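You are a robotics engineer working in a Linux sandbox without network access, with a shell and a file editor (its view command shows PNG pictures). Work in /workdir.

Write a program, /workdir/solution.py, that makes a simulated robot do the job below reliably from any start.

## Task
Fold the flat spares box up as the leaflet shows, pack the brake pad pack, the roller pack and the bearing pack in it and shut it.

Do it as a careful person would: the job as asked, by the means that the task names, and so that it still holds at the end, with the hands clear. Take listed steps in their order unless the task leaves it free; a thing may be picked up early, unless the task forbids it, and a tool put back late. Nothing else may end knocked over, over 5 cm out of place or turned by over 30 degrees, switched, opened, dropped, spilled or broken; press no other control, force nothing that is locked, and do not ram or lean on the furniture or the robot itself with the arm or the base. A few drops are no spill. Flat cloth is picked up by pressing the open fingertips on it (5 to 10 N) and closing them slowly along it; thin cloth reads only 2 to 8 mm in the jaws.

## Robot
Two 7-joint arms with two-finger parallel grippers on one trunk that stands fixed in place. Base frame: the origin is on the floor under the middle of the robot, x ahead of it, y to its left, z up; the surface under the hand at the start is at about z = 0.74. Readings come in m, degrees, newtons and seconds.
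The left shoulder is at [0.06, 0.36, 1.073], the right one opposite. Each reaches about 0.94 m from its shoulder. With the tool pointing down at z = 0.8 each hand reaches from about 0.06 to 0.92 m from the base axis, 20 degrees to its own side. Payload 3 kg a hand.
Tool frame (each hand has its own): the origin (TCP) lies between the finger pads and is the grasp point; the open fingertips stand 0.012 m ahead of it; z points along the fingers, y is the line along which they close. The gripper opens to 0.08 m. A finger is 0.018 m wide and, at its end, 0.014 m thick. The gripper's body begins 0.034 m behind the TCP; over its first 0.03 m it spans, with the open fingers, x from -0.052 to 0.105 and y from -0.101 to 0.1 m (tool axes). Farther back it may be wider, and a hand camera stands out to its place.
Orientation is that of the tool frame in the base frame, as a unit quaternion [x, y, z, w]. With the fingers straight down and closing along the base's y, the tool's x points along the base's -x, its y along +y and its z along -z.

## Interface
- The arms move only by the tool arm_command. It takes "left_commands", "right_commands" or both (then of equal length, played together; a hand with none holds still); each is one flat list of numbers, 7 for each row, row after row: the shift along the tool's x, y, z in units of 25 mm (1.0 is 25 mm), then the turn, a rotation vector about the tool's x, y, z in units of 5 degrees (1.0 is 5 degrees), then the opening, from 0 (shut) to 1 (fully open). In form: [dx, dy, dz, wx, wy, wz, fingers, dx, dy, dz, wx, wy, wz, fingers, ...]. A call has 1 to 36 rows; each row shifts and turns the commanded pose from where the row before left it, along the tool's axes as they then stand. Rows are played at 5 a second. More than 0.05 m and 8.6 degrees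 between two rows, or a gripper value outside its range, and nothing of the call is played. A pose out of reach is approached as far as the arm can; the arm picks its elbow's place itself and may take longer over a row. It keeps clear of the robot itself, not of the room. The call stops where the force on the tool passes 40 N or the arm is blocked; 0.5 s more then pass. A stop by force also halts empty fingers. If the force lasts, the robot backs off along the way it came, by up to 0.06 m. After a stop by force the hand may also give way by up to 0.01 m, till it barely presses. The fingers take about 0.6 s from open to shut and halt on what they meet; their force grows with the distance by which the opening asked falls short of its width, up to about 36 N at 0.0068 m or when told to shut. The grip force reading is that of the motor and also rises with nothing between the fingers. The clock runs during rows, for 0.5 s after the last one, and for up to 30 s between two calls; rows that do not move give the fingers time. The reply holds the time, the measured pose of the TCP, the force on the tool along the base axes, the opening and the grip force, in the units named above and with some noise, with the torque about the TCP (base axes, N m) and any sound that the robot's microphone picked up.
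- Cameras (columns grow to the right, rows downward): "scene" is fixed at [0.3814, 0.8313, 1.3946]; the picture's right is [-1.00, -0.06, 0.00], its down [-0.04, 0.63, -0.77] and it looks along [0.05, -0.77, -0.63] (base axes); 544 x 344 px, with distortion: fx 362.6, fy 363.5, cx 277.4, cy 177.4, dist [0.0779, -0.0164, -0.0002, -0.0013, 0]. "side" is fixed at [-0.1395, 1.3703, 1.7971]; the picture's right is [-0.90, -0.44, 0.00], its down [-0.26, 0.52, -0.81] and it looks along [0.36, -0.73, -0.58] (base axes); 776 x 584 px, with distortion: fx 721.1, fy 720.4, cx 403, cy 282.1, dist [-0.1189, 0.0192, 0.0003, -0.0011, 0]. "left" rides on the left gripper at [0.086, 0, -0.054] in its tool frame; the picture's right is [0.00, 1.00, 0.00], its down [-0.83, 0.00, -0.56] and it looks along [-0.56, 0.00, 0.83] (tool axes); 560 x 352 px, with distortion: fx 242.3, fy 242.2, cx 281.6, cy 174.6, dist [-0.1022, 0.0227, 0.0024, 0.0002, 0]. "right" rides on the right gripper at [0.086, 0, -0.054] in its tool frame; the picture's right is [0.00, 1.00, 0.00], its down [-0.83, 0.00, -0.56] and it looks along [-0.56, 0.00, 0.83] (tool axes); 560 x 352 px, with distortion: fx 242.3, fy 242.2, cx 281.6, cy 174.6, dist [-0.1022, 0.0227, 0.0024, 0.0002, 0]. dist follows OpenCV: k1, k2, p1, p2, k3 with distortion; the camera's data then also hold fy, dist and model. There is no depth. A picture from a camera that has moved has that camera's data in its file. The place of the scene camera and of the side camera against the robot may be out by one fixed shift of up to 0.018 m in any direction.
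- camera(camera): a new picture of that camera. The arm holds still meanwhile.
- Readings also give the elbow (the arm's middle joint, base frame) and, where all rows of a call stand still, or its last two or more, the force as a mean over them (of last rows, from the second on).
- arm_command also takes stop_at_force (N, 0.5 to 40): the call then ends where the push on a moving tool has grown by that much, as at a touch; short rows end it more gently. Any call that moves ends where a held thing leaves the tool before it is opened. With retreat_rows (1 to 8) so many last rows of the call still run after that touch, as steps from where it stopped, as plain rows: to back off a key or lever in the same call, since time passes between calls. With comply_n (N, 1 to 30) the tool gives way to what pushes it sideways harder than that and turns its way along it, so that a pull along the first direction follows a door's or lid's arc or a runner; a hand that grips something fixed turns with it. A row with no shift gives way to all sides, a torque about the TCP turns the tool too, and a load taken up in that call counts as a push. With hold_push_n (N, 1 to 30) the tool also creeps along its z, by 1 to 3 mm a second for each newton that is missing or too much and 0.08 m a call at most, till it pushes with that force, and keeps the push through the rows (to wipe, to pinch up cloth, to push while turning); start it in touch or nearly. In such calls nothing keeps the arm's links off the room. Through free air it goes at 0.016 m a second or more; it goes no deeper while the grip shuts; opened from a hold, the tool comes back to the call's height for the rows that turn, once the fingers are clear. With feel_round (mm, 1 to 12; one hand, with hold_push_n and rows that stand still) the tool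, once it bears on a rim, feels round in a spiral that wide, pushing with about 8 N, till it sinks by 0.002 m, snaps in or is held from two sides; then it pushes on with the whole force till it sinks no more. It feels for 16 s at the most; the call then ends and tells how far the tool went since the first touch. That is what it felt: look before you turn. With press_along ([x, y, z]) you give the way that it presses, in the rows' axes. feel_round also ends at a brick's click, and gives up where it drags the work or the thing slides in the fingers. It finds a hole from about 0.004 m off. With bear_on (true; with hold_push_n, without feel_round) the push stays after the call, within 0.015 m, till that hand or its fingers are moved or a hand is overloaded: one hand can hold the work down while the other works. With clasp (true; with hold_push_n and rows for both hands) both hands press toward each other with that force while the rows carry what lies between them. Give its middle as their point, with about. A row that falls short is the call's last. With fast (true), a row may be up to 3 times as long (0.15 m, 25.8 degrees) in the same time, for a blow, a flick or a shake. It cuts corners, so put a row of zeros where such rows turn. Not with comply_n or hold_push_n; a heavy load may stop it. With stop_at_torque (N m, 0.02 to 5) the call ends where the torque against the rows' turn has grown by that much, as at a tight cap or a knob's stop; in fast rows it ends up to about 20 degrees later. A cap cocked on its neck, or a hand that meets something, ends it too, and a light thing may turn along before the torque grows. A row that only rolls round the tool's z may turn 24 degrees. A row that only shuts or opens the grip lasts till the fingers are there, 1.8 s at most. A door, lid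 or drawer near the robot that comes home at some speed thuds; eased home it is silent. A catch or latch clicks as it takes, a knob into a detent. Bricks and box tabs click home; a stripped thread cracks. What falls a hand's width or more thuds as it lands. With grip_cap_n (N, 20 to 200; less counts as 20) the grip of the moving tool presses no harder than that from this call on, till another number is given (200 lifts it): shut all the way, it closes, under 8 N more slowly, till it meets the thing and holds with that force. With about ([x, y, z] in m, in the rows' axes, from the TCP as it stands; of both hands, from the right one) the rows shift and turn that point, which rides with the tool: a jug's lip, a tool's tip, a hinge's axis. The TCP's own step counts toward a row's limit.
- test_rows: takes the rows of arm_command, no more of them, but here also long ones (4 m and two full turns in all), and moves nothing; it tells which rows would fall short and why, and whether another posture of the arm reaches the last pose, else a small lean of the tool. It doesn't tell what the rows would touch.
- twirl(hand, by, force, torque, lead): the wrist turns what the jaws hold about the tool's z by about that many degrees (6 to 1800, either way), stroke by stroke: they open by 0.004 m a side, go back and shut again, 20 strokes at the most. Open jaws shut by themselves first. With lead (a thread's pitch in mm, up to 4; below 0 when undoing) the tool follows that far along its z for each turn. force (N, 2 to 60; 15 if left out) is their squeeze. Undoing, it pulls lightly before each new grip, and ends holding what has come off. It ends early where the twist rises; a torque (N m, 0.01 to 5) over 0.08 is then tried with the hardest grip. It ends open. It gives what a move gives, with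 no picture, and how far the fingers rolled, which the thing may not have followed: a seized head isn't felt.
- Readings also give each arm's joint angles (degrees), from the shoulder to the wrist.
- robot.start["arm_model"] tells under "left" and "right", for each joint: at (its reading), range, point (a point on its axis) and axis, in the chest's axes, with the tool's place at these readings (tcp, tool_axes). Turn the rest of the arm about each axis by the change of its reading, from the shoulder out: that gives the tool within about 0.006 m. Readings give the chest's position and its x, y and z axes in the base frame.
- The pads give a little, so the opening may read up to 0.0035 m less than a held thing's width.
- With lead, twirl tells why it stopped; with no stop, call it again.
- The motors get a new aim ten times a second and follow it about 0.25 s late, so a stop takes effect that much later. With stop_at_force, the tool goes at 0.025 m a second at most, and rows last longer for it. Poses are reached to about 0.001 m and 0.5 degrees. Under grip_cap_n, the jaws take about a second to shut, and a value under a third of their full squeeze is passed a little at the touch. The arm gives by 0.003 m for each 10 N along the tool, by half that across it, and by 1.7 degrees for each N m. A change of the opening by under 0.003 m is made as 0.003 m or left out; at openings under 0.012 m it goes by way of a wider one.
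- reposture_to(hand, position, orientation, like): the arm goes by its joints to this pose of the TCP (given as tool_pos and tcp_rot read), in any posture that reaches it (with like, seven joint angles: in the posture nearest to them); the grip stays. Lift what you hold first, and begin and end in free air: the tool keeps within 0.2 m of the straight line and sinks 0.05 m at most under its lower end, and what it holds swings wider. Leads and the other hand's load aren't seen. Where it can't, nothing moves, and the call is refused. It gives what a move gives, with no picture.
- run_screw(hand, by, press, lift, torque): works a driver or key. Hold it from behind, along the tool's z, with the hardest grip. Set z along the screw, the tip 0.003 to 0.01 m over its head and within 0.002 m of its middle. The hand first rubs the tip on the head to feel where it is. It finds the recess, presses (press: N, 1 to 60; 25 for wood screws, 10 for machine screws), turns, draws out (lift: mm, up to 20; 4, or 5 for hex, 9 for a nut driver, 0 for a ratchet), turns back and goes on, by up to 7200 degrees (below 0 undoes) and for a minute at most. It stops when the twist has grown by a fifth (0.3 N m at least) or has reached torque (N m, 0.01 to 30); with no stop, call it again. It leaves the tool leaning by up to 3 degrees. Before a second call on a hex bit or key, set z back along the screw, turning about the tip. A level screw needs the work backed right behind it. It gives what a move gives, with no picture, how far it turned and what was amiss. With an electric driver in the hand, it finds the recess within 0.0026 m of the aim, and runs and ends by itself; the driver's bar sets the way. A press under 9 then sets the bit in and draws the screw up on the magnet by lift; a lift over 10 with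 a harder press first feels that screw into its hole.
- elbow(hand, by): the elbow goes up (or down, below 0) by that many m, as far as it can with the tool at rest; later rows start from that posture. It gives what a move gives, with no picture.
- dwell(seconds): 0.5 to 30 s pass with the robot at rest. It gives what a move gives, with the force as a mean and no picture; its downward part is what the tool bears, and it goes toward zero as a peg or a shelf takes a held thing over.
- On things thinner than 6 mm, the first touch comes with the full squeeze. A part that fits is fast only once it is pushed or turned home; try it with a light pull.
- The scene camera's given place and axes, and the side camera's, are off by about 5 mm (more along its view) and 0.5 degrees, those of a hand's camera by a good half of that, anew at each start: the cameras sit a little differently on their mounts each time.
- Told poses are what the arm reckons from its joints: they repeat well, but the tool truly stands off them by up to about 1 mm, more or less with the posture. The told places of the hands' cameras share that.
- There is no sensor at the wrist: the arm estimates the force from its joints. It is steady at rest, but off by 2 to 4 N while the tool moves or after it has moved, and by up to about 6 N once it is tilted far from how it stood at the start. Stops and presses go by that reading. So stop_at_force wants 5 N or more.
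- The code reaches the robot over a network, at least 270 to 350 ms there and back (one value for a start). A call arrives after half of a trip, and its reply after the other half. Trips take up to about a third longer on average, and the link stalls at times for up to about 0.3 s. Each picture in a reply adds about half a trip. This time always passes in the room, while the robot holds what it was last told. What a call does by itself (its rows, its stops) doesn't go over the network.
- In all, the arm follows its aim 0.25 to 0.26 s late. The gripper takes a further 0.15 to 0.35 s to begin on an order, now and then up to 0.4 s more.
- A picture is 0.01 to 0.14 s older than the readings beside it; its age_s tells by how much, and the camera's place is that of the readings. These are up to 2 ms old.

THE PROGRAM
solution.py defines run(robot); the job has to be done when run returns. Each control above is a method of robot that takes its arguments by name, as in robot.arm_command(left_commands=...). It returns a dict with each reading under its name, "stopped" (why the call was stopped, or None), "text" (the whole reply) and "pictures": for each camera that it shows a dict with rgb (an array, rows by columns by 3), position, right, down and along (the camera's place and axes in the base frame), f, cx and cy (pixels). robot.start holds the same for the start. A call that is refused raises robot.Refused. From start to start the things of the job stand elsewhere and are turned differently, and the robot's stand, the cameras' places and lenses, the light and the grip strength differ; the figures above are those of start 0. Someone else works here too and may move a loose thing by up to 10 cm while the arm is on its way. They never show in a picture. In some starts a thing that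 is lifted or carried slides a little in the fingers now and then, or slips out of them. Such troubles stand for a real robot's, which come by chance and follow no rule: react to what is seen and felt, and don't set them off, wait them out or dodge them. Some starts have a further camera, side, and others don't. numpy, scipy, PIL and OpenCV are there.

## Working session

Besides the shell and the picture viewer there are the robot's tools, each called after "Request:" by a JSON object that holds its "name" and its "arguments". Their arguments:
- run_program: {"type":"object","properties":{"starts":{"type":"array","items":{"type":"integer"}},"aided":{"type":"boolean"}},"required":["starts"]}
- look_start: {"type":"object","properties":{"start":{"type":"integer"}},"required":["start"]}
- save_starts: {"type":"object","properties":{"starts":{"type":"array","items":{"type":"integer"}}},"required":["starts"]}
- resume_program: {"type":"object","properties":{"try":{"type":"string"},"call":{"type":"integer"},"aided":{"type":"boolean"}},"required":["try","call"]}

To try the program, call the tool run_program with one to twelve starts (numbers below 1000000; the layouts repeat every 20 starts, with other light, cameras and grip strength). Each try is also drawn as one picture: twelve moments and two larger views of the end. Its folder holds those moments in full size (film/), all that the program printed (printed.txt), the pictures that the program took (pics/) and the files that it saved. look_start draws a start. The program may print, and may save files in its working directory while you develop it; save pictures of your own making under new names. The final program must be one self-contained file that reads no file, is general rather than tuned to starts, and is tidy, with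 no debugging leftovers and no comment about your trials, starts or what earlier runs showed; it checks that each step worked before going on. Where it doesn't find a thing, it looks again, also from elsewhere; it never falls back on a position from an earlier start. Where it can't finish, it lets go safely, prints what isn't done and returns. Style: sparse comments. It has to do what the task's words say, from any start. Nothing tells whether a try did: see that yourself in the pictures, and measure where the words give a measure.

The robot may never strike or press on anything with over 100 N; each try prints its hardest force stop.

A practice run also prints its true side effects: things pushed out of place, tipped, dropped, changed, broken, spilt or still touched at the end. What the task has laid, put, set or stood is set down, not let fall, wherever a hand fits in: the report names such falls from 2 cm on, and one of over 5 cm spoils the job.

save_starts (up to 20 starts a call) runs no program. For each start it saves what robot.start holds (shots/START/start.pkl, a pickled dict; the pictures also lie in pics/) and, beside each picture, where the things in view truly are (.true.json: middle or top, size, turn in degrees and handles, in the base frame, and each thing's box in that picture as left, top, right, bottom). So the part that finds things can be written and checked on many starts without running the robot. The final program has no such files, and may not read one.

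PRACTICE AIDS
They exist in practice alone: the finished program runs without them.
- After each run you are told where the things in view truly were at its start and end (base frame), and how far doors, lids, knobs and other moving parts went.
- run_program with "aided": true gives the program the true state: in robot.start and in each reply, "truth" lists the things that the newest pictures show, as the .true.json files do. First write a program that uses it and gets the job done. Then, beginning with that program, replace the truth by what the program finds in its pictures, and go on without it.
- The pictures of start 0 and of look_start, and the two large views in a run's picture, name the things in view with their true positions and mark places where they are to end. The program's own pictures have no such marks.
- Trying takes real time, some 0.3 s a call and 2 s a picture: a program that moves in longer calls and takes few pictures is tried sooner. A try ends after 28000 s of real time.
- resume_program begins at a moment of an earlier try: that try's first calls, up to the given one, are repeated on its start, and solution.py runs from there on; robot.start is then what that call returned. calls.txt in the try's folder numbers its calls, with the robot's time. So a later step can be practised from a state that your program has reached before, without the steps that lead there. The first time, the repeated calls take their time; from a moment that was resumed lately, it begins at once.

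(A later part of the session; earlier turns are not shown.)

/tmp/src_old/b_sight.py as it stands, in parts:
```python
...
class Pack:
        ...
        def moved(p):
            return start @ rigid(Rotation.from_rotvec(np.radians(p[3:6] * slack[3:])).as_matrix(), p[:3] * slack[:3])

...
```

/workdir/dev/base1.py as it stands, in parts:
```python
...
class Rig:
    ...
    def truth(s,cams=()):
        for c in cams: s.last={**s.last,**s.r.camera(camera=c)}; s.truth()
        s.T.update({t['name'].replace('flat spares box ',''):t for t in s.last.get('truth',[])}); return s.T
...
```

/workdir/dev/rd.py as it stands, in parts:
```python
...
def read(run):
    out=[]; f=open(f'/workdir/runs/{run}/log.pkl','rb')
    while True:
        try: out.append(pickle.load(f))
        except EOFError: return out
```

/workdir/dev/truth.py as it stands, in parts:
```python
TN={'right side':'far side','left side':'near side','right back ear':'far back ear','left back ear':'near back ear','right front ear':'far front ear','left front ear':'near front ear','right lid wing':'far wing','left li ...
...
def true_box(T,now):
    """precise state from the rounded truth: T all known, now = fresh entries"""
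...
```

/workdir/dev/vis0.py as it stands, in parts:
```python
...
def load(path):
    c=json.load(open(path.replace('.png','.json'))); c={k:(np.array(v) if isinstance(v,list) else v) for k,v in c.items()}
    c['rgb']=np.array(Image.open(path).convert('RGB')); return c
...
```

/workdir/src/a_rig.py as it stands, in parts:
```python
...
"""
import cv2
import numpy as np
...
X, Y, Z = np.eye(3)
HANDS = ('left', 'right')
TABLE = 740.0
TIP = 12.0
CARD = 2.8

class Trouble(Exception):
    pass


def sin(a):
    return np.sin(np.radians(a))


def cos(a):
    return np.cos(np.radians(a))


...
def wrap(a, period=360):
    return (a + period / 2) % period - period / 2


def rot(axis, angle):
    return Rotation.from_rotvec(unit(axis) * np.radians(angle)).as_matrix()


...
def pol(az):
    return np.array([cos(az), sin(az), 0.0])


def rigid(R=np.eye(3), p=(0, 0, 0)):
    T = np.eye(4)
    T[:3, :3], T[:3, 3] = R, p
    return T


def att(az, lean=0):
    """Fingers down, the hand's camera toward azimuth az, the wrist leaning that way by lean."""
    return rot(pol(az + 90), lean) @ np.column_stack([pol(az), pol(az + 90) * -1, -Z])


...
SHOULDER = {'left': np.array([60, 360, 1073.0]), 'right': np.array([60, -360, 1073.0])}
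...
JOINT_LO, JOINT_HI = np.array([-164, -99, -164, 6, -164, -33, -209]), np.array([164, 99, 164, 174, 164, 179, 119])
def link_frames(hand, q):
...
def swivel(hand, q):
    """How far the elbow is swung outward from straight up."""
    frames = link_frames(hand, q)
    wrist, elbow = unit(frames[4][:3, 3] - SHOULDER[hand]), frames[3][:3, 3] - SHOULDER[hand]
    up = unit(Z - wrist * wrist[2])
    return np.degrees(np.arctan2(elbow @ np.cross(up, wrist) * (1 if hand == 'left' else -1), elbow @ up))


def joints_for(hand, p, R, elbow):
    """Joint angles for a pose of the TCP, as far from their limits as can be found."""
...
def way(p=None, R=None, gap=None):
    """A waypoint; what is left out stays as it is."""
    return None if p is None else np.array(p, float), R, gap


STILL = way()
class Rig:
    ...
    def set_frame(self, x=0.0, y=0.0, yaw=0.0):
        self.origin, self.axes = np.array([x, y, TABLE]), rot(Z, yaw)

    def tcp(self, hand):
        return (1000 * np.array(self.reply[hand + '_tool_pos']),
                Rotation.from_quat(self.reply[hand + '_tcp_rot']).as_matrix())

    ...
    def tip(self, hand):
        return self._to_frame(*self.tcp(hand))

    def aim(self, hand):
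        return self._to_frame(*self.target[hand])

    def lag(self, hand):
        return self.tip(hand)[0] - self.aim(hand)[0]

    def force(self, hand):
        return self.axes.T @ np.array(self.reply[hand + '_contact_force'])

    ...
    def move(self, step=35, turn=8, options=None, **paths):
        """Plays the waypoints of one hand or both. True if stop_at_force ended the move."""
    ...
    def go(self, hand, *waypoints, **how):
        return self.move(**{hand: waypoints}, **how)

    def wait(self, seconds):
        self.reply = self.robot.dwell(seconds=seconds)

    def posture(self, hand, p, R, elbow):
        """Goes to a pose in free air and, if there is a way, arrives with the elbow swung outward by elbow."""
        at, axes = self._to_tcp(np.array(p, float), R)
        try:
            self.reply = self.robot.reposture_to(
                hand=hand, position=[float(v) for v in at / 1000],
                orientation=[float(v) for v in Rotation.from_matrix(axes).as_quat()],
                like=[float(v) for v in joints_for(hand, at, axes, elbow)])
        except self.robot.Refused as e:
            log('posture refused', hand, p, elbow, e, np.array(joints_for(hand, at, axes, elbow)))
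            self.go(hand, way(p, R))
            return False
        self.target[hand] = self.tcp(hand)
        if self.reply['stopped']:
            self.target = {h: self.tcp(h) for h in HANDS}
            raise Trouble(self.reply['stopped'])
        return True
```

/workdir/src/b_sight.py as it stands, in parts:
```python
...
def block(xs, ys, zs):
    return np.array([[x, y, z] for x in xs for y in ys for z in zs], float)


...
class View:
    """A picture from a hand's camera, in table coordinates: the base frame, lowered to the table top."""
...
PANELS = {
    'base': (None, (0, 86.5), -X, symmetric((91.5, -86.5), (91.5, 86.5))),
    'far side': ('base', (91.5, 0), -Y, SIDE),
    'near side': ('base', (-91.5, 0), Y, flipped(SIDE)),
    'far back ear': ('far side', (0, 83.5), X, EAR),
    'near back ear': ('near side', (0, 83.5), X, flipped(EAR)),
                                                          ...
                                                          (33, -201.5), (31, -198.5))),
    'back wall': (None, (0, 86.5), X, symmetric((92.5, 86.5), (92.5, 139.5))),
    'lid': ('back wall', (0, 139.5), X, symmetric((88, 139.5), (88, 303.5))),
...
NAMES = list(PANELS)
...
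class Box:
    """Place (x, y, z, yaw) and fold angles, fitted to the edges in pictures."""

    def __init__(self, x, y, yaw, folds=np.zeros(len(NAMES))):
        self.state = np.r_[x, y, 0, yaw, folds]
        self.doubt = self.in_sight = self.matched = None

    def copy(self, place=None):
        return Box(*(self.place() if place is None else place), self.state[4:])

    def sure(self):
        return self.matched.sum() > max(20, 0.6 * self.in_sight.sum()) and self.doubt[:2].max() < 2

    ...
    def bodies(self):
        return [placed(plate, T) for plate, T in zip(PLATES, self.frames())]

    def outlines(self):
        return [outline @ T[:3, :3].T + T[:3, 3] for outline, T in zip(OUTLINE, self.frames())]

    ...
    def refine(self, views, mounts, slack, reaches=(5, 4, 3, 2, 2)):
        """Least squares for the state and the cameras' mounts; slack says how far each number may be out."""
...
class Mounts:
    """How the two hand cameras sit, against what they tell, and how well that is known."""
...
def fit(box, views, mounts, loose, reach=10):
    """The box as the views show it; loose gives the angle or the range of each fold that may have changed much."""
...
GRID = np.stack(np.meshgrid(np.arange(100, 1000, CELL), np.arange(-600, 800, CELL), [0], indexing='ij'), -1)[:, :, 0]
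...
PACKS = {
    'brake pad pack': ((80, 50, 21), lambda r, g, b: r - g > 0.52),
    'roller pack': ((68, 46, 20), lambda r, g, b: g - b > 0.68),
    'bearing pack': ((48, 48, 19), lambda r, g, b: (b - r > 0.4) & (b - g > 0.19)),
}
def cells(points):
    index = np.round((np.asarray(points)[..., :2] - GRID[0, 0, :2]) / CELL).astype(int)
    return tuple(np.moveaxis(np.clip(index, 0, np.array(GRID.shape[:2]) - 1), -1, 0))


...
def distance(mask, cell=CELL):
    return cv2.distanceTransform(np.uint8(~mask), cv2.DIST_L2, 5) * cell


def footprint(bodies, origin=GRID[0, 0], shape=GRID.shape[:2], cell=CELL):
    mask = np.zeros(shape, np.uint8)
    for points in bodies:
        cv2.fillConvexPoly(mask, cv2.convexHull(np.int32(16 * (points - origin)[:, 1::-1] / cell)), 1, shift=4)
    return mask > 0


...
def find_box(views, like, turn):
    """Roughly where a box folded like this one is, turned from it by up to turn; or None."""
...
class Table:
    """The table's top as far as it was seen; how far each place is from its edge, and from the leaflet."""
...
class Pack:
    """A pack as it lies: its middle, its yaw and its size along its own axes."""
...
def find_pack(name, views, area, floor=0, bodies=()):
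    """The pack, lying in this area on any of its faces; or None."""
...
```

View /tmp/a.png

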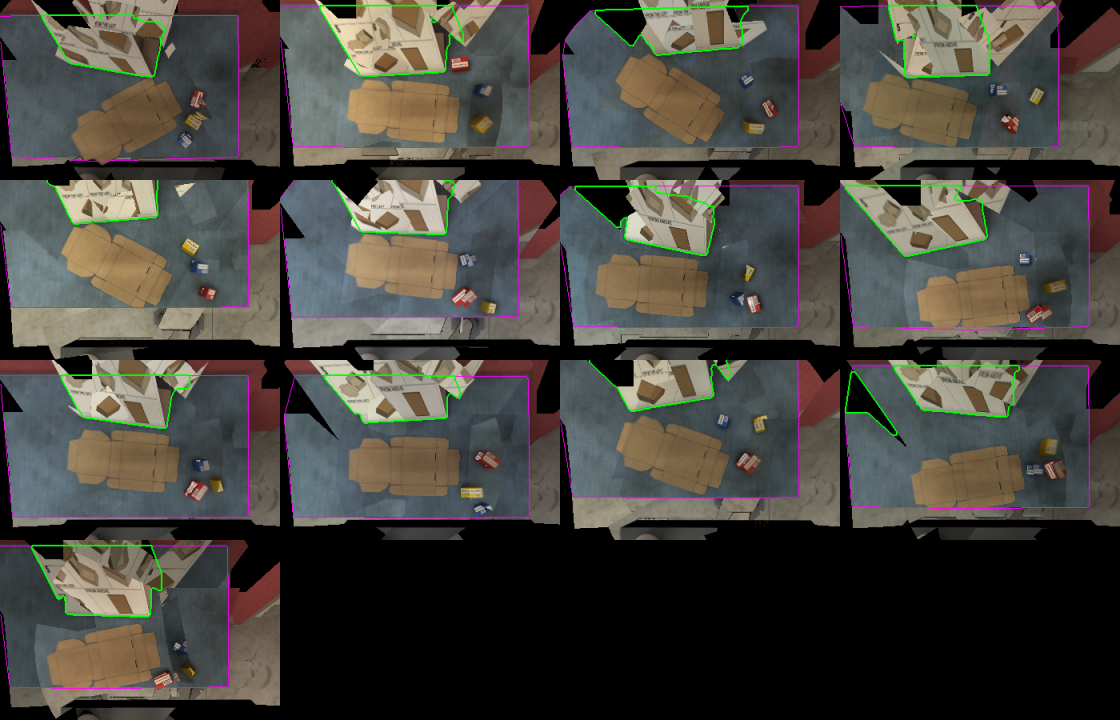

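```bash
cd /workdir; sed -i 's/(labels == labels\[cells(box.state)\]) \& (card > 8)/(labels == labels[cells(box.state)]) \& (card > 35)/' src/b_sight.py; python3 - <<'EOF'
exec(open('/workdir/src/a_rig.py').read())
np.set_printoptions(precision=0,suppress=True,linewidth=200)
for x,y,az in((258,-203,-64),(258,-203,-154),(293,-207,-84),(240,-280,-90),(681,-19,-108),(700,-300,-175)):
  for z in(130,11):
    for sw in (0,30):
        R=att(az); p=np.array([x,y,740+z+12.]); q=np.array(joints_for('right',p,R,sw)); T=link_frames('right',q)[-1]
        print(x,y,az,z,sw,q,'err %.1f'%np.linalg.norm(T[:3,3]-p),'margin %.0f'%min((q-JOINT_LO).min(),(JOINT_HI-q).min()))
EOF
```

```text
258 -203 -64 130 0 [-148.   37.  164.  174.   -3.   32.  -81.] err 132.6 margin 0
258 -203 -64 130 30 [-110.   40.  129.  174.  -50.   41.  -47.] err 55.7 margin 0
258 -203 -64 11 0 [ 18.  16.  -0. 164. -98.  -0.  -0.] err 0.0 margin 10
258 -203 -64 11 30 [ -49.   32.   58.  167. -100.   28.  -10.] err 0.0 margin 7
258 -203 -154 130 0 [-148.   37.  164.  174.   -3.   32.    9.] err 132.6 margin 0
258 -203 -154 130 30 [-110.   40.  129.  174.  -50.   41.   43.] err 55.7 margin 0
258 -203 -154 11 0 [ 18.  16.   0. 164. -98.   0.  90.] err 0.0 margin 10
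258 -203 -154 11 30 [ -49.   32.   58.  167. -100.   28.   80.] err 0.0 margin 7
293 -207 -84 130 0 [-150.   26.  164.  174.   -2.   27.  -64.] err 85.6 margin 0
293 -207 -84 130 30 [-105.   36.  122.  174.  -52.   39.  -29.] err 0.8 margin 0
293 -207 -84 11 0 [ 15.  16.  -0. 164. -80.  -0.  -1.] err 0.0 margin 10
293 -207 -84 11 30 [-50.  33.  58. 163. -95.  28.   2.] err 0.1 margin 11
240 -280 -90 130 0 [-162.   99.  163.  174.  -17.   82.  -64.] err 251.1 margin 0
240 -280 -90 130 30 [-161.   99.  154.  174.  -26.   84.  -61.] err 246.9 margin 0
240 -280 -90 11 0 [   5.   16.    0.  164. -135.    0.   50.] err 0.0 margin 10
240 -280 -90 11 30 [ -73.   31.   59.  174. -111.   28.    5.] err 0.0 margin 0
681 -19 -108 130 0 [ 29.  40.   0.  88.  -0.  52. -43.] err 0.0 margin 59
681 -19 -108 130 30 [ -3.  49.  41.  86. -36.  59. -24.] err 0.0 margin 50
681 -19 -108 11 0 [ 29.  53.   0.  85.  -0.  42. -43.] err 0.0 margin 46
681 -19 -108 11 30 [  2.  60.  35.  83. -40.  50. -23.] err 0.0 margin 39
700 -300 -175 130 0 [  5.  30.   0. 106.  -0.  44.   0.] err 0.0 margin 68
700 -300 -175 130 30 [-37.  42.  49. 104. -39.  52.  24.] err 0.1 margin 57
700 -300 -175 11 0 [  5.  43.   0. 104.  -0.  33.   0.] err 0.0 margin 56
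700 -300 -175 11 30 [-30.  53.  38. 101. -46.  43.  28.] err 0.0 margin 46
```

```bash
cd /workdir; python3 - <<'EOF'
s=open('src/a_rig.py').read()
s=s.replace("""        except self.robot.Refused as e:
            log('posture refused', hand, p, elbow, e, np.array(joints_for(hand, at, axes, elbow)))
            self.go(hand, way(p, R))
            return False
""","""        except self.robot.Refused:
            log('POSTURE REFUSED', hand, p, elbow) #dbg
            self.go(hand, way(p, R))
            return
""").replace("""            raise Trouble(self.reply['stopped'])
        return True""","""            raise Trouble(self.reply['stopped'])""")
s=s.replace('''class Trouble(Exception):
    pass
''','''class Trouble(Exception):
    """A step went wrong and may be tried again."""


class Unfinished(Exception):
    """A step went wrong too often."""
''')
s=s.replace("HANDS = ('left', 'right')\n","HANDS = ('left', 'right')\nOTHER = {'left': 'right', 'right': 'left'}\n")
open('src/a_rig.py','w').write(s)
EOF
cat > src/c_steps.py <<'EOF'


# ---------------------------------------------------------------- looking and trying again

OVERHEAD = att(180, -30)
LAID = {'back wall': 0, 'base': (4, 60)}
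STANDING = {'base': 0, 'back wall': (0, 60)}


class Job(Rig):
    """The robot, and what it knows of the table, the box and the packs."""

    def __init__(self, robot):
        super().__init__(robot)
        self.mounts, self.table, self.box, self.packs = Mounts(), None, None, {}
        self.bench, self.load = None, None

    def views(self, hands=HANDS, pictures=None):
        tools = {h: (rigid(self.tcp(h)[1], self.tcp(h)[0] - TABLE * Z), self.gap(h)) for h in HANDS}
        return [View((pictures or self.robot.camera(camera=h)['pictures'])[h], h, tools, self.mounts[h]) for h in hands]

    def look(self, *guesses, hands=HANDS):
        """Finds the box anew and works in its frame; each guess names the folds that may have changed."""
        views = self.views(hands)

        def best(box, reach):
            return max((fit(box, views, self.mounts, guess, reach) for guess in guesses or [{}]),
                       key=lambda found: 2 * found.matched.sum() - found.in_sight.sum())

        box = best(self.box, 10)
        if not box.sure():
            log('UNSURE', box.state, box.matched.sum(), box.in_sight.sum(), box.doubt[:4]) #dbg
            box = best(find_box(views, box, 30) or self.box, 24)
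        if not box.sure():
            log('LOST', box.state, box.matched.sum(), box.in_sight.sum(), box.doubt[:4]) #dbg
            raise Trouble('the box is not seen where it should be')
        self.box = box
        self.set_frame(*box.place())
        return views

    def calibrate(self, views):
        """The flat blank shows how the hands' cameras sit on their mounts."""
        self.mounts = self.box.refine(views, self.mounts, np.r_[10, 10, 0.3, 3, np.full(len(NAMES), 0.3)])
        self.set_frame(*self.box.place())

    def is_at(self, place, within=15):
        return np.linalg.norm((self.box.place() - place) * [1, 1, 3]) < within

    def rise(self, z, hands=HANDS):
        low = {h: self.tip(h)[0] for h in hands if self.aim(h)[0][2] < z - 1}
        if low:
            self.move(**{h: [way(p + 12 * Z), way([*p[:2], z])] for h, p in low.items()})

    def back_off(self):
        """Lets go of the box and lifts both hands."""
        for hand in HANDS:
            try:
                if 4 < self.gap(hand) < 15 and not (self.load and hand == 'right'):
                    self.go(hand, way(gap=34), STILL, STILL)
                self.rise(170, [hand])
            except Trouble as trouble:
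                print(f'The {hand} hand does not come free: {trouble}')

    def insist(self, what, step, *args, tries=4):
        """Repeats a step till it finds its work done."""
        for _ in range(tries):
            try:
                if step(self, *args):
                    return
                print(f'Not done yet: {what}.')
            except Trouble as trouble:
                print(f'Not done yet: {what} ({trouble}).')
            self.back_off()
        raise Unfinished(what)


def survey(job):
    """Finds the blank, the table and the packs."""
    views = job.views(pictures=job.robot.start['pictures'])
    job.set_frame()
    for x, y in ((480, 0), (400, 100), (540, -100)):
        job.move(left=[way([x, y + 250, 290], OVERHEAD, 80)], right=[way([x, y - 220, 290], OVERHEAD, 80)])
        views += job.views()
        job.box = find_box(views, Box(450, 150, 0), 60)
        if job.box:
            break
    else:
        return False
    job.set_frame(*job.box.place())
    job.move(left=[way([20, 150, 220], att(90))], right=[way([0, -150, 220], att(-90))])
    views += job.look()
    job.calibrate(views)
    job.table = Table(views, job.box)
    job.bench = Bench(job.table)
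    for name in PACKS:
        job.packs[name] = find_pack(name, views, job.table.top) or search_pack(job, name)
    return True


class Bench:
    """Where the box is worked on: flat, laid on its lid, and standing; between the table's edge and the leaflet."""

    def __init__(self, table):
        def flat(x):
            return np.array([x, 50, np.interp(x, [400, 450, 530], [8, 15, 22])])

        def cramped(x):
            camera = np.array([x, 50, 0]) + rot(Z, flat(x)[2]) @ [209, 15, 0]
            return (max(0, table.near + 160 - x) ** 2 + 1.2 * max(0, 18 - table.from_leaflet[cells(camera)]) ** 2
                    + 0.01 * (x - 450) ** 2)

        self.table, self.flat = table, flat(min(range(396, 560, 2), key=cramped))
        self.laid = np.array([max(self.flat[0], 412) + 221.5 * sin(25), 185 - 221.5 * cos(25), 25])
        self.standing = np.array([max(480, table.near + 170), 10, 8])

    def route(self, box):
        """The places by which the flat blank gets to its own without touching the leaflet."""
        way_there, places = self.flat - box.place(), []
        for share in np.linspace(0, 1, int((np.hypot(*way_there[:2]) + 3.5 * abs(way_there[2])) / 8) + 2):
            place = box.place() + share * way_there
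            spare = self.table.from_leaflet[cells(np.vstack(box.copy(place).outlines()))].min()
            places.append(place - X * np.clip(12 - spare, 0, 4 * len(places)))
        return places

    def apart(self, box):
        """How far each place on the table is from where the box and the fingers have to go."""
        passing = [outline for place in self.route(box) for outline in box.copy(place).outlines()]
        working = Box(*self.flat).outlines() + [Box(*place).outlines()[0] for place in (self.laid, self.standing)]
        return np.minimum(distance(footprint(passing)) - 12, distance(footprint(working)) - 40)


# ---------------------------------------------------------------- moving packs

GRIP, CARRY = 11, 78


def reach_over(job, p, R, gap=None):
    """Moves the right hand across the table, round the leaflet's end."""
    here, p = job.aim('right')[0], np.array(p, float)
    beyond = max(here, p, key=lambda q: q[0])
    via = [way([560, beyond[1], max(here[2], p[2])], R, gap)] * bool(min(here[0], p[0]) < 560 < beyond[0])
    job.go('right', *via, way(p, R, gap), step=30)


def see_pack(job, name):
    views, tray = job.views(['right']), footprint(job.box.outlines()[:1])
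    return (find_pack(name, views, job.table.top & ~tray, 0, job.box.bodies())
            or find_pack(name, views, tray, CARD, job.box.bodies()))


def search_pack(job, name):
    job.set_frame()
    job.rise(130, ['right'])
    for p, R in (([470, -200, 290], OVERHEAD), ([480, -60, 250], att(-90)), ([420, -330, 290], OVERHEAD),
                 ([560, -250, 290], att(180)), ([400, -250, 250], att(-20))):
        reach_over(job, p, R)
        pack = see_pack(job, name)
        if pack:
            return pack
    raise Trouble(f'the {name} is nowhere in sight')


def grip_for(job, pack):
    """Azimuth, lean and width of the grip that keeps clearest of the other things and is within the arm's reach."""
    things = distance(footprint([p.corners() for p in job.packs.values() if p.name != pack.name] + job.box.outlines()[:1]))
    options = []
    for quarter in range(4):
        az, width = wrap(pack.yaw + 90 * quarter + 90) - 90, pack.size[1 - quarter % 2]
        for lean in (0, -12, 12, -20, 20):
            R = att(az, lean)
            fingers = pack.at + block((-9, 9), (-width / 2 - 22, width / 2 + 22), (0,)) @ R.T
            hand = pack.at + np.vstack([block((-31, 31), (-102, 102), (-47,)), block((-52, 110), (-20, 20), (-52,))]) @ R.T
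            wrist = np.linalg.norm((pack.at - 219 * R[:, 2] - SHOULDER['right'])[:2])
            spare = np.array([2 * things[cells(fingers)].min() - 16, 298 - 596 + wrist, 100 - abs(az + 100), 55 - width,
                              (job.table.from_leaflet[cells(hand)] + 0.5 * hand[:, 2]).min() - 20])
            options.append((np.minimum(spare, 0).sum() - 0.5 * abs(lean) - 0.01 * abs(az + 110), az, lean, width))
    return max(options)[1:]


def take_pack(job, name):
    """Comes down on the pack in stages, looking each time, since it may have been moved. Gives the grip's lean."""
    job.set_frame()
    job.rise(CARRY, ['right'])
    stages = [130, 55]
    for _ in range(7):
        pack = job.packs[name]
        az, lean, width = grip_for(job, pack)
        reach_over(job, [*pack.at[:2], stages[0]], att(az, lean), min(80, width + 22))
        seen = job.packs[name] = see_pack(job, name) or search_pack(job, name)
        log('  pack', name, seen.at, seen.yaw, seen.size, '%.2f' % seen.score, az, lean) #dbg
        if np.linalg.norm(seen.at - pack.at) > 12 or job.aim('right')[0][2] > 140:
            job.rise(130, ['right'])
            stages = [130, 55]
        elif len(stages) == 1:
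            break
        else:
            stages.pop(0)
    else:
        raise Trouble(f'the {name} does not keep its place')
    az, (x, y, z) = az + wrap(seen.yaw - az, 90), seen.at - seen.size * Z / 2
    job.go('right', way([x, y, z + seen.size[2] + 10], att(az, lean)))
    if job.go('right', way([x, y, z + GRIP]), step=5, options=dict(stop_at_force=14)):
        raise Trouble(f'a finger met something beside the {name}')
    job.go('right', way(gap=0), STILL, options=dict(grip_cap_n=30))
    job.load = seen, width, lean
    check_load(job)
    job.go('right', way([x, y, z + 25]), way([x, y, CARRY]), step=15)
    check_load(job)


def check_load(job):
    pack, width, _ = job.load
    log('  load', job.gap('right'), job.force('right')) #dbg
    if not width - 6 < job.gap('right') < width + 3:
        job.load = None
        job.go('right', way(gap=min(80, width + 22)), STILL, STILL)
        raise Trouble(f'the {pack.name} is not in the fingers')


def put_pack(job, x, y, az, floor=0):
    """Sets the held pack down at this place of the table and finds it there."""
    pack, width, lean = job.load
    job.set_frame()
    job.rise(CARRY, ['right'])
    reach_over(job, [x, y, CARRY], att(az, lean))
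    check_load(job)
    gently = dict(stop_at_force=14)
    if not job.go('right', way([x, y, floor + GRIP + 9]), step=5, options=gently):
        job.go('right', way([x, y, floor + GRIP - 0.7]), STILL, step=1.5, options=gently)
    log('  put', job.tip('right')[0], job.force('right')) #dbg
    if job.tip('right')[0][2] > floor + GRIP + 30:
        raise Trouble(f'the {pack.name} came down on a wall')
    job.load = None
    job.go('right', way(gap=width + 7), STILL, STILL, way([x, y, 130]))
    job.packs[pack.name] = Pack(pack.name, [x, y, floor + pack.size[2] / 2], az, pack.size)
    job.packs[pack.name] = see_pack(job, pack.name) or search_pack(job, pack.name)


def put_aside(job):
    pack, table = job.load[0], job.table
    others = distance(footprint([p.corners() for p in job.packs.values() if p.name != pack.name]))
    reach = np.linalg.norm((GRID - SHOULDER['right'])[..., :2], axis=2)
    spare = np.min([job.bench.apart(job.box) - 48, others - 62, table.from_edge - 45, table.from_leaflet - 110,
                    reach - 320, 680 - reach, -100 - GRID[..., 1], np.full(reach.shape, 15)], axis=0)
    score = spare - 0.04 * np.linalg.norm(GRID - pack.at, axis=2)
    put_pack(job, *GRID[np.unravel_index(score.argmax(), score.shape)][:2], -175)


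def in_the_way(job, name):
    return job.bench.apart(job.box)[cells(job.packs[name].corners())].min() < 0


def clear_away(job, name):
    if in_the_way(job, name) and not job.load:
        job.set_frame()
        job.move(left=[way([420, 300, 260], att(90))], right=[STILL])
        take_pack(job, name)
    if job.load:
        put_aside(job)
    return not in_the_way(job, name)


# Where each pack goes in the tray, and the hand's azimuth.
SLOTS = {'brake pad pack': (27, -24, -90), 'roller pack': (-41, -16, -180), 'bearing pack': (0, 48, -90)}


def is_packed(job, name):
    corners = (job.packs[name].corners() - job.box.state[:3]) @ rot(Z, job.box.state[3])
    return (np.abs(corners - [0, 3, 0]).max(0) < [94, 86, 54]).all()


def pack_in(job, name):
    if job.load:
        put_aside(job)
    take_pack(job, name)
    if job.load[2]:
        put_aside(job)
        take_pack(job, name)
    (x, y, yaw), (u, v, az) = job.box.place(), SLOTS[name]
    put_pack(job, *(np.array([x, y, 0]) + rot(Z, yaw) @ [u, v, 0])[:2], yaw + az, CARD)
    return is_packed(job, name)
EOF
cat > src/d_fold.py <<'EOF'


# ---------------------------------------------------------------- folding

def bear_down(job, hand, force, idle, steps=3):
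    for _ in range(steps):
        missing = force - (job.force(hand)[2] - idle)
        if missing < 2.5:
            break
        job.go(hand, way(job.aim(hand)[0] - Z * min(3.5, missing / 3.8)), STILL, step=2)


def press(job, hand, x, y, az, lean, gap=60, force=24, height=CARD):
    """Holds the card down with the fingertips; the arm's own give makes the force."""
    z = height + 9 * abs(sin(lean))
    job.go(hand, way([x, y, z + 70], att(az, lean), gap), way([x, y, z + 10]))
    idle = job.force(hand)[2]
    job.go(hand, *[way([x, y, z + dz]) for dz in (6, 3, 1.5, 0, -1.2, *np.linspace(-2, -force / 6, 2))], STILL)
    bear_down(job, hand, force, idle)
    log('  press', hand, job.lag(hand), job.force(hand), idle) #dbg


def slide_blank(job):
    """Both hands press on the flat blank, far apart, and take it along."""
    job.set_frame(*job.box.place())
    job.rise(130)
    job.move(left=[way([30, 190, 130], att(90, 12), 80)], right=[way([0, -115, 130], att(-90, 12), 80)])
    job.look()
    if not job.is_at(job.bench.flat):
        press(job, 'left', 30, 190, 90, 12, gap=80, force=14)
        press(job, 'right', 0, -115, -90, 12, gap=80, force=14)
        moves = [(job.axes.T @ ([x, y, TABLE] - job.origin), job.axes.T @ rot(Z, yaw)) for x, y, yaw in job.bench.route(job.box)]
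        job.move(**{h: [way(shift + turn @ job.aim(h)[0], turn @ job.aim(h)[1]) for shift, turn in moves] for h in HANDS})
        job.box = job.box.copy(job.bench.route(job.box)[-1])
    job.rise(190)
    job.calibrate(job.look())
    return job.is_at(job.bench.flat, 25)


def toe(p, az, lean):
    """Shut fingers with their camera toward az and the lower edge of their other side at p."""
    R = att(az, lean)
    return way(p + 9 * R[:, 0], R, 0)


def lift_edge(job, hand, hinge, az, length, tops, push, extra):
    """Pushes against the cut edge of a flat panel and lifts it by friction, so that its crease leaves it ajar.

    Gives the table's level as the hand felt it."""
    out = pol(az)

    def at(r, z):
        return toe(hinge + out * r + Z * z, az, -6)

    def arc(angle, r):
        return at(r * cos(angle), level + 1 + r * sin(angle))

    def felt():
        p, R = job.tip(hand)
        p = p - 9 * R[:, 0] - hinge
        return p @ out, p[2]

    job.go(hand, *[at(length - 14, z) for z in (90, 17, 10, 6)])
    job.go(hand, at(length - 14, 0.5), STILL, step=1.4)
    level = felt()[1] - CARD
    job.go(hand, at(length - 14, 9), at(length + 14, 9), step=12)
    for top in tops:
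        z = level + 3
        for r, height in ((13, 2.2), (10, 1), (7, 0.8), (4, 0.8)):
            job.go(hand, at(length + r, z), step=2)
            z += np.clip(level + height - felt()[1], -1.3, 1)
        idle, r = job.force(hand) @ out, length - 2.5
        while True:
            job.go(hand, at(r, z), STILL, step=1.5)
            pushed, give = job.force(hand) @ out - idle, felt()[0] - r
            if give > 7 or (give > 2.6 and pushed > push - 1):
                break
            if r < length - 15:
                raise Trouble('the edge of the card is not felt where it was seen')
            r -= np.clip((push + 1 - pushed) / 3, 1, 2.5)
        hinge = hinge + out * (felt()[0] - length)
        log('  lift', hand, 'lev %.1f z %.1f edge %.1f give %.1f push %.1f' % (level, felt()[1], r + give - length, give, pushed)) #dbg
        job.go(hand, *[arc(a, length - give - extra * min(1, a / 16)) for a in np.arange(0, top + 1, 150 / length)[1:]])
        log('  top r %.1f' % (np.hypot(felt()[0], felt()[1] - level) - length), job.force(hand)) #dbg
        job.go(hand, *[STILL] * 6, *[arc(a, length - 3) for a in np.linspace(top, 5, 8)], arc(5, length + 2),
               at(length + 14, 7), step=9)
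    job.go(hand, at(length + 14, 95))
    return level


def bend(job, hand, hinge, az, length, top, hold, swing):
    """Gets under a panel that stands ajar and pushes it over to top, from where it springs back part of the way."""
    out = pol(az)

    def at(angle, back=0):
        lean = np.interp(angle, [30, 100], [-8, 6])
        normal = out * sin(angle) - Z * cos(angle)
        edge = hinge + Z * CARD / 2 + length * (out * cos(angle) + Z * sin(angle)) + normal * CARD / 2
        along = max(angle, 92.5 - lean)
        p = (edge - 11 * (out * cos(along) + Z * sin(along)) - out * np.interp(angle, [9, 19, 50, 70], [0, 3, 2, 0])
             + normal * (back - np.interp(angle, [50, 70], [0, 1.6])))
        p[2] = max(p[2], hinge[2] + 2)
        return toe(p, az + swing * np.clip((angle - 20) / 40, 0, 1), lean)

    job.go(hand, *[toe(hinge + out * (length + 14) + Z * z, az, -6) for z in (95, 20, 7)])
    job.go(hand, *[at(a) for a in np.linspace(9, top, int(top / 5))], step=8)
    log('  bend', job.lag(hand), job.force(hand)); show(job, 'top') #dbg
    job.wait(hold)
    job.go(hand, *[at(a, 4) for a in np.linspace(top, 70, 6)], way(at(70, 8)[0] + 60 * Z), step=20)


# The folding hand; a point of the crease and the way to the free edge; the panel's length; how far it is bent over and
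# how far it has to stay; where the other hand presses (x, y, azimuth, lean, gap).
Fold = namedtuple('Fold', 'hand hinge az length top enough holder swing hold tops push extra', defaults=(0, 8, (39,), 9, 4))
FOLDS = {
    'far side': Fold('left', (91.5, 15), 0, 53.5, 159, 82, (-45, -10, -170, 17, 60)),
    'near side': Fold('right', (-91.5, -15), 180, 53.5, 159, 82, (38, 10, 0, 15, 60), 15),
    'front wall': Fold('right', (0, -86.5), -90, 112, 90, 30, (0, 165, 90, 10, 76), 0, 4, (17, 45), 7.5, 2),
    'near wing': Fold('right', (-87.5, 235), 180, 45.5, 150, 84, (50, 245, 10, 20, 60), 15),
    'far wing': Fold('left', (87.5, 255), 0, 45.5, 150, 84, (-35, 240, -170, 15, 60)),
    'flap': Fold('left', (0, 303.5), 90, 45, 110, 52, (0, 165, -90, 5, 60)),
}


def above(x, y, az, lean, gap):
    return way([x, y, 125], att(az, lean), gap)


def fold_panel(job, name):
    fold = FOLDS[name]
    hand, hinge = fold.hand, np.array([*fold.hinge, 0.0])
    loose = {name: (-2, min(fold.top, 110)), **{ear: (-50, 10) for ear in NAMES if 'ear' in ear.split() and PANELS[ear][0] == name}}
    job.rise(100)
    job.move(**{hand: [toe(hinge + pol(fold.az) * fold.length + 120 * Z, fold.az, -6)], OTHER[hand]: [above(*fold.holder)]})
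    job.look(loose)
    if job.box[name] >= fold.enough:
        return True
    press(job, OTHER[hand], *fold.holder)
    top = fold.top + 6 * (job.box[name] > fold.top / 3)
    if job.box[name] < 7:
        hinge[2] = lift_edge(job, hand, hinge, fold.az, fold.length, fold.tops, fold.push, fold.extra)
        job.look({name: (-2, 40)}, hands=[hand])
        if job.box[name] < 7:
            return False
    bend(job, hand, hinge, fold.az, fold.length, top, fold.hold, fold.swing)
    job.rise(125, [OTHER[hand]])
    job.look(loose)
    return job.box[name] >= fold.enough


def fold_ear(job, hand, sx, sy, start, top):
    """Swings an ear in with one finger and pinches it toward its side wall with the other behind that."""
    R, z = att(90 * sy), 38
    wall = 91.5 + 46.6 / np.tan(np.radians(min(93, job.box['far side' if sx > 0 else 'near side'])))

    def at(angle, gap=48, back=0):
        r = 42 if angle < 90 else np.interp(angle, [90, 120], [25, 45])
        inward = r * sin(angle) - (CARD / 2 + back) * cos(angle) - (17 if angle < 90 else 0)
        outward = r * cos(angle) + (CARD / 2 + back) * sin(angle)
        gap = np.interp(angle, [0, 60], [0, gap])
        return way([sx * (wall - inward + gap / 2), sy * (92.8 + outward), z], R, gap)

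    first, last = at(start, back=9), at(85, back=4)
    pinch = at(top, CARD / 2 + 45 * sin(top) - CARD / 2 * cos(top))
    astride = way([sx * (wall - 17), pinch[0][1], z], R, 48)
    job.go(hand, way(first[0] + 60 * Z, R, first[2]), first)
    job.go(hand, *[at(a) for a in np.linspace(start, 120, int((120 - start) / 10) + 1)[1:]], astride, pinch, STILL, STILL, step=9)
    job.wait(6)
    show(job, 'pinched') #dbg
    job.go(hand, astride, STILL, STILL, at(120), at(100, back=3), last, way(last[0] + 60 * Z), step=12)


def fold_ears(job, end):
    hand, sy, top, enough, holder = (('left', 1, 157, 86, (0, -178, -90, 10, 76)) if end == 'back'
                                     else ('right', -1, 138, 66, (0, 165, 90, 10, 76)))
    ears = {f'{side} {end} ear': sx for side, sx in (('near', -1), ('far', 1))[::sy]}
    loose, viewpoint = {ear: (-50, 125) for ear in ears}, way([0, 150 * sy, 130], att(90 * sy), 48)
    job.rise(100)
    job.move(**{hand: [viewpoint], OTHER[hand]: [above(*holder)]})
    job.look(loose)
    undone = [ear for ear in ears if job.box[ear] < enough]
    if undone:
        press(job, OTHER[hand], *holder)
        for ear in undone:
            fold_ear(job, hand, ears[ear], sy, min(job.box[ear] - 4, 60), top + 4 * (job.box[ear] > 50))
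        job.rise(125, [OTHER[hand]])
        job.go(hand, viewpoint)
        job.look(loose)
    return all(job.box[ear] >= enough for ear in ears)


def roll_over(job):
    """Stands the front wall up, rolls its top and the inner wall over the ears and presses the tabs into their slots."""
    R = att(-180)

    def at(y, z, gap):
        """The pad of the finger nearer the lid at y."""
        return way([0, y - gap / 2, z], R, gap)

    def stand(angle, back=0):
        return at(-103.7 - 112 * cos(angle) - 1.4 * sin(angle) - back, 112 * sin(angle) - 1.4 * cos(angle) - 8.6, 60)

    def ray(angle):
        return np.array([sin(angle), cos(angle)])

    def over(angle, gap=None):
        # The finger slides toward the crease, which keeps the wall top high enough for the tabs to clear the base.
        r = np.interp(angle, [50, 80, 90, 105, 180], [43, 52, 44, 47, 41])
        y, z = [-86.5, 54.7] + 6.7 * ray(min(0.7 * angle, 70)) + r * ray(angle) + 1.4 * ray(angle - 90)
        return at(y - (13.5 if angle < 90 else 0), z, gap or y + 88.3)

    start = min(job.box['front wall'] + 2, 70)
    first = stand(start, 12)
    job.go('right', way(first[0] + 40 * Z, R, 60), first)
    job.go('right', *[stand(a) for a in np.linspace(start, 88, 8)], *[over(a, 60) for a in (22, 35, 50, 65, 80, 90)], step=8)
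    show(job, 'over') #dbg
    job.go('right', over(100, 60), over(108, 60), over(108), STILL, *[over(a) for a in range(112, 161, 4)], STILL, step=5)
    show(job, '160') #dbg
    job.go('right', over(166), STILL, STILL, over(172), STILL, STILL, way([0, -83.4, 16], R, 0), *[STILL] * 4, step=2,
           options=dict(grip_cap_n=200))
    show(job, 'pinched'); log(job.lag('right'), job.force('right'), job.gap('right'), job.heard) #dbg
    job.go('right', way(gap=14), STILL, STILL, way(gap=job.gap('right') + 0.1), *[STILL] * 4)
    idle = job.force('right')[2]
    job.go('right', way([0, -83.4, 4]), STILL, step=1.4)
    bear_down(job, 'right', 32, idle, 5)
    job.wait(3)
    show(job, 'pressed'); log(job.lag('right'), job.force('right'), job.heard) #dbg
    job.go('right', way([0, -83.4, 10]), way(gap=24), STILL, STILL, way([0, -83.4, 18]), way(gap=46), STILL, step=3)
    job.go('right', way([0, -83.4, 100]))


LOCKED = {'wall top': 83, 'inner wall': 96, 'front wall': 90}
UNLOCKED = {'front wall': (20, 75), 'wall top': (0, 70), 'inner wall': (0, 70)}


def lock_front(job):
    holder = FOLDS['front wall'].holder
    if job.box['wall top'] < 20:
        job.go('left', above(*holder))
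        press(job, 'left', *holder)
        roll_over(job)
    job.rise(125)
    job.go('right', way([0, -150, 130], att(-90)))
    job.look(LOCKED, UNLOCKED)
    return job.box['front wall'] > 82


# ---------------------------------------------------------------- the tray and the lid

def on_front_wall(hand, tilt=0, z=25, lift=0, gap=None):
    """The hand astride the front wall while the tray is tipped up about its back crease."""
    hinge, R = np.array([0, 86.5, CARD / 2]), rot(X, -tilt)
    return way(hinge + R @ ([0, -83.2, z] - hinge) + lift * Z, R @ att(0 if hand == 'left' else -180), gap)


def take_tray(job, hand):
    tilt = job.box['base']
    job.go(hand, on_front_wall(hand, tilt, 100, gap=40), on_front_wall(hand, tilt), way(gap=0), STILL, STILL,
           options=dict(grip_cap_n=200))
    log('  tray grip', job.gap(hand), job.lag(hand)) #dbg
    if not 6 < job.gap(hand) < 14:
        raise Trouble('the front wall is not in the fingers')
    return tilt


def tip_tray(job, hand, start, end):
    job.go(hand, *[on_front_wall(hand, a, lift=1) for a in np.linspace(start, end, int(abs(end - start) / 4) + 2)])


def slide_tray(job, hand, tilt, place):
    job.box = job.box.copy(place)
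    job.set_frame(*place)
    job.go(hand, on_front_wall(hand, tilt, lift=1), on_front_wall(hand, tilt), step=12, turn=3)


def leave_tray(job, hand, tilt):
    job.go(hand, way(gap=36), STILL, STILL, on_front_wall(hand, tilt, 100))


def raise_back_wall(job):
    """Tips the tray up till the back wall is square to it, and leaves the box lying on its lid."""
    job.rise(130)
    job.go('right', way([-40, -260, 200], att(-120)))
    job.posture('left', [0, -83.2, 200], att(0), 45)
    job.look(STANDING, LAID)
    tip_tray(job, 'left', take_tray(job, 'left'), 88)
    show(job, '88') #dbg
    job.wait(3)
    tip_tray(job, 'left', 88, 40)
    slide_tray(job, 'left', 40, job.bench.laid)
    leave_tray(job, 'left', 40)
    job.posture('left', [60, 260, 200], att(10), 60)
    job.posture('right', [-150, 220, 200], att(-170), 30)
    job.look(LAID, STANDING)
    return job.box['base'] > 25 and job.is_at(job.bench.laid, 30)


def stand_tray(job):
    job.rise(200)
    job.move(left=[way([40, 350, 220], att(90))], right=[way([0, -60, 220], att(-120))])
    job.look(LAID, STANDING)
    tilt = take_tray(job, 'right')
    slide_tray(job, 'right', tilt, job.bench.standing)
    tip_tray(job, 'right', tilt, 0)
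    leave_tray(job, 'right', 0)
    job.go('right', way([0, -120, 160], att(-90)))
    job.look(STANDING, LAID)
    return job.box['base'] < 4 and job.is_at(job.bench.standing, 30)


def on_lid(angle, back=0, r=None):
    """Shut fingers on the outside of the lid, r from its crease; angle is the lid's against the table."""
    r, lean = r or np.interp(angle, [70, 105], [150, 125]), np.interp(angle, [110, 150], [45, 30])
    wall = min(89, angle - np.interp(angle, [34, 60], [0, 10]))
    crease = np.array([0, 86.5 + 53 * cos(wall), CARD / 2 + 53 * sin(wall)])
    normal = np.array([0, sin(angle), -cos(angle)])
    p = crease + r * np.array([0, cos(angle), sin(angle)]) + normal * (CARD / 2 + 9 * abs(sin(angle + lean)) + back)
    return way(p, att(90, lean), 0)


def swing_lid(start, end):
    return [on_lid(a) for a in np.linspace(start, end, int(abs(end - start) / 4) + 2)]


def on_flap(lid, flap, back=0):
    """Shut fingers on the outside of the flap; lid and flap are their angles against the table."""
    crease = np.array([0, 86.5 + 164 * cos(lid), 54.5 + 164 * sin(lid)])
    r = min(33, (crease[2] - 69) / -sin(flap))
    normal = np.array([0, sin(flap), -cos(flap)])
    return toe(crease + r * np.array([0, cos(flap), sin(flap)]) + normal * (CARD / 2 + back), -90, 30)


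def shut_lid(job):
    def lid():
        return job.box['back wall'] + job.box['lid']

    viewpoint, opened = way([0, -150, 130], att(-90)), {'back wall': (20, 92), 'lid': (-2, 95)}
    job.set_frame(*job.box.place())
    job.rise(130, ['right'])
    job.move(left=[way([20, 300, 240], att(90))], right=[viewpoint])
    job.look(opened)
    start = lid()
    p, R, _ = on_lid(start - 4, r=190) if start < 60 else on_lid(start, 30)
    job.posture('left', p + 60 * Z, R, 50)
    if start < 112:
        press(job, 'right', 0, -83.4, -90, 8, height=55.5)
        job.wait(4)
    job.go('left', way(p, R, 0))
    job.go('left', on_lid(start - 4), *swing_lid(start, max(start, 112)), step=10)
    show(job, '112') #dbg
    job.rise(75, ['right'])
    job.go('right', viewpoint)
    job.go('left', *swing_lid(max(start, 112), 156), step=10)
    job.look({'back wall': 89, 'lid': (55, 80), 'flap': (40, 100)}, hands=['right'])
    flap = 156 + job.box['flap']
    job.go('left', on_lid(156))
    job.go('right', on_flap(156, flap, 25), on_flap(156, flap, 5), *[on_flap(156, a) for a in np.linspace(flap, 266, 10)])
    show(job, '266') #dbg
    angles = np.linspace(156, 169, 6)
    job.move(left=[on_lid(a) for a in angles], right=[on_flap(a, min(272, a + 110)) for a in angles])
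    show(job, '169') #dbg
    job.go('right', on_flap(169, 272, 15), viewpoint)
    job.go('left', *swing_lid(169, 182), step=3)
    show(job, '182'); log(job.lag('left'), job.force('left')) #dbg
    job.wait(8)
    job.go('left', *swing_lid(182, 165), way([0, 150, 200], att(90)))
    job.wait(5)
    job.look({'back wall': 89, 'flap': 90, 'lid': (5, 96)}, opened)
    return lid() > 175


# ---------------------------------------------------------------- the job

def work(job):
    job.insist('find the box and the packs', survey)
    for name in PACKS:
        job.insist(f'move the {name} out of the way', clear_away, name)
    job.insist('slide the blank within reach of both hands', slide_blank)

    job.posture('left', [150, 40, 200], att(0), 55)
    job.posture('right', [-60, -60, 200], att(-170, 10), 38)
    for name in ('far side', 'near side'):
        job.insist(f'fold up the {name} wall', fold_panel, name)
    job.go('right', way([-60, -150, 130], att(-130)))
    for end in ('back', 'front'):
        job.insist(f'fold in the {end} ears', fold_ears, end)
    job.insist('fold up the front wall', fold_panel, 'front wall')
    job.insist('lock the inner wall', lock_front)
    job.insist('fold up the back wall', raise_back_wall)
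    for name in ('near wing', 'far wing'):
        job.insist(f'fold up the {name}', fold_panel, name)
    job.move(left=[way([60, 330, 130], att(45))], right=[way([0, 165, 130], att(-90))])
    job.posture('left', [0, 335, 130], att(90), 58)
    job.insist('fold up the flap', fold_panel, 'flap')
    job.insist('stand the tray on its base', stand_tray)

    for name in PACKS:
        job.insist(f'pack the {name}', pack_in, name, tries=5)
    job.insist('shut the lid', shut_lid)


def run(robot):
    job = Job(robot)
    try:
        work(job)
        print('The box is folded, packed and shut.')
    except (Unfinished, Trouble) as what:
        print(f'Stopped; not done: {what}, and the steps after it.')
        if job.load:
            put_aside(job)
    job.back_off()
EOF
sed -i 's/^import cv2$/from collections import namedtuple\n\nimport cv2/' src/a_rig.py
cat > src/dbg.py <<'EOF'


np.set_printoptions(precision=1,suppress=True,linewidth=200)
import pickle
_out=open('trace.txt','w')
def log(*a,**k): _print(*a,file=_out,**k); _out.flush()
_print=print
def print(*a): _print(*a); log('>>',*a)
class Logged:
    def __init__(s,robot):
        s._r=robot; s.start=robot.start; s.Refused=robot.Refused; s._f=open('log.pkl','wb'); s.T={}; s.now={}; s.n=0; s._put('start',{},robot.start)
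    def _put(s,n,kw,out):
        pickle.dump((n,kw,out),s._f); s._f.flush()
        new={t['name'].replace('flat spares box ',''):t for t in out.get('truth',[])}; s.T.update(new)
        if n!='camera': s.now={}
        s.now.update(new)
    def __getattr__(s,n):
        def call(**kw):
            s.n+=1; out=getattr(s._r,n)(**kw); s._put(n,kw,out); return out
        return call
_ab=lambda n:''.join(w[0] for w in n.split()) if n!='lid' else n
def show(g,tag):
    T=g.robot.T; b=T.get('flat spares box')
    if not b: return
    log('  ##',tag,g.axes.T@(np.array(b['centre'])*1000-g.origin),b['yaw'],b['tilt'],' '.join(f"{_ab(TN.get(n,n))}={t['now']:.0f}" for n,t in sorted(T.items()) if 'now' in t and abs(t['now'])>0.5))
_look=Job.look
def _dlook(g,*a,**k):
    r=_look(g,*a,**k); B=g.box; s=f"LOOK c{g.robot.n} t{g.reply['t']:.0f} {B.place()} {B.matched.sum():.0f}/{B.in_sight.sum():.0f}"
    loose={n for q in a for n in q}
    if 'flat spares box' in g.robot.T:
        T=true_box(g.robot.T,g.robot.now); d=B.state-T.state
        s+=f" err {d[[0,1,3]]} "+' '.join('%s %.0f%+.0f'%(_ab(n),T[n],d[4+i]) for i,n in enumerate(NAMES) if n in loose or abs(d[4+i])>4)
    else: s+=' '+' '.join('%s %.0f'%(_ab(n),B[n]) for n in NAMES if n in loose)
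    log(s); return r
Job.look=_dlook
_insist=Job.insist
def _dinsist(g,what,*a,**k):
    log(f"== {what} c{g.robot.n} t{g.reply['t']:.0f}",*[f"{swivel(h,g.reply[h+'_joint angles']):.0f}" for h in HANDS])
    pickle.dump({k:v for k,v in g.__dict__.items() if k not in('robot','reply')},open(f'job_{g.robot.n}.pkl','wb'))
    return _insist(g,what,*a,**k)
Job.insist=_dinsist
_run=run
def run(robot): _run(Logged(robot))
EOF
cat > dev/build.sh <<'EOF'
#!/bin/bash
# build.sh [final | extra files]
cd /workdir
if [ "$1" = final ]; then cat src/a_rig.py src/b_sight.py src/c_steps.py src/d_fold.py | grep -v '#dbg$' > solution.py
else cat src/a_rig.py src/b_sight.py src/c_steps.py src/d_fold.py src/dbg.py dev/truth.py "$@" > solution.py; fi
python3 -m py_compile solution.py
EOF
chmod +x dev/build.sh; sed -i 's/298 - 596 + wrist/wrist - 298/' src/c_steps.py; dev/build.sh; python3 -m pyflakes solution.py 2>&1 | head; ls runs/068_start1
```

```text
python3.13: No module named pyflakes
calls.txt
film
film.png
log.pkl
pics
printed.txt
solution.py
```

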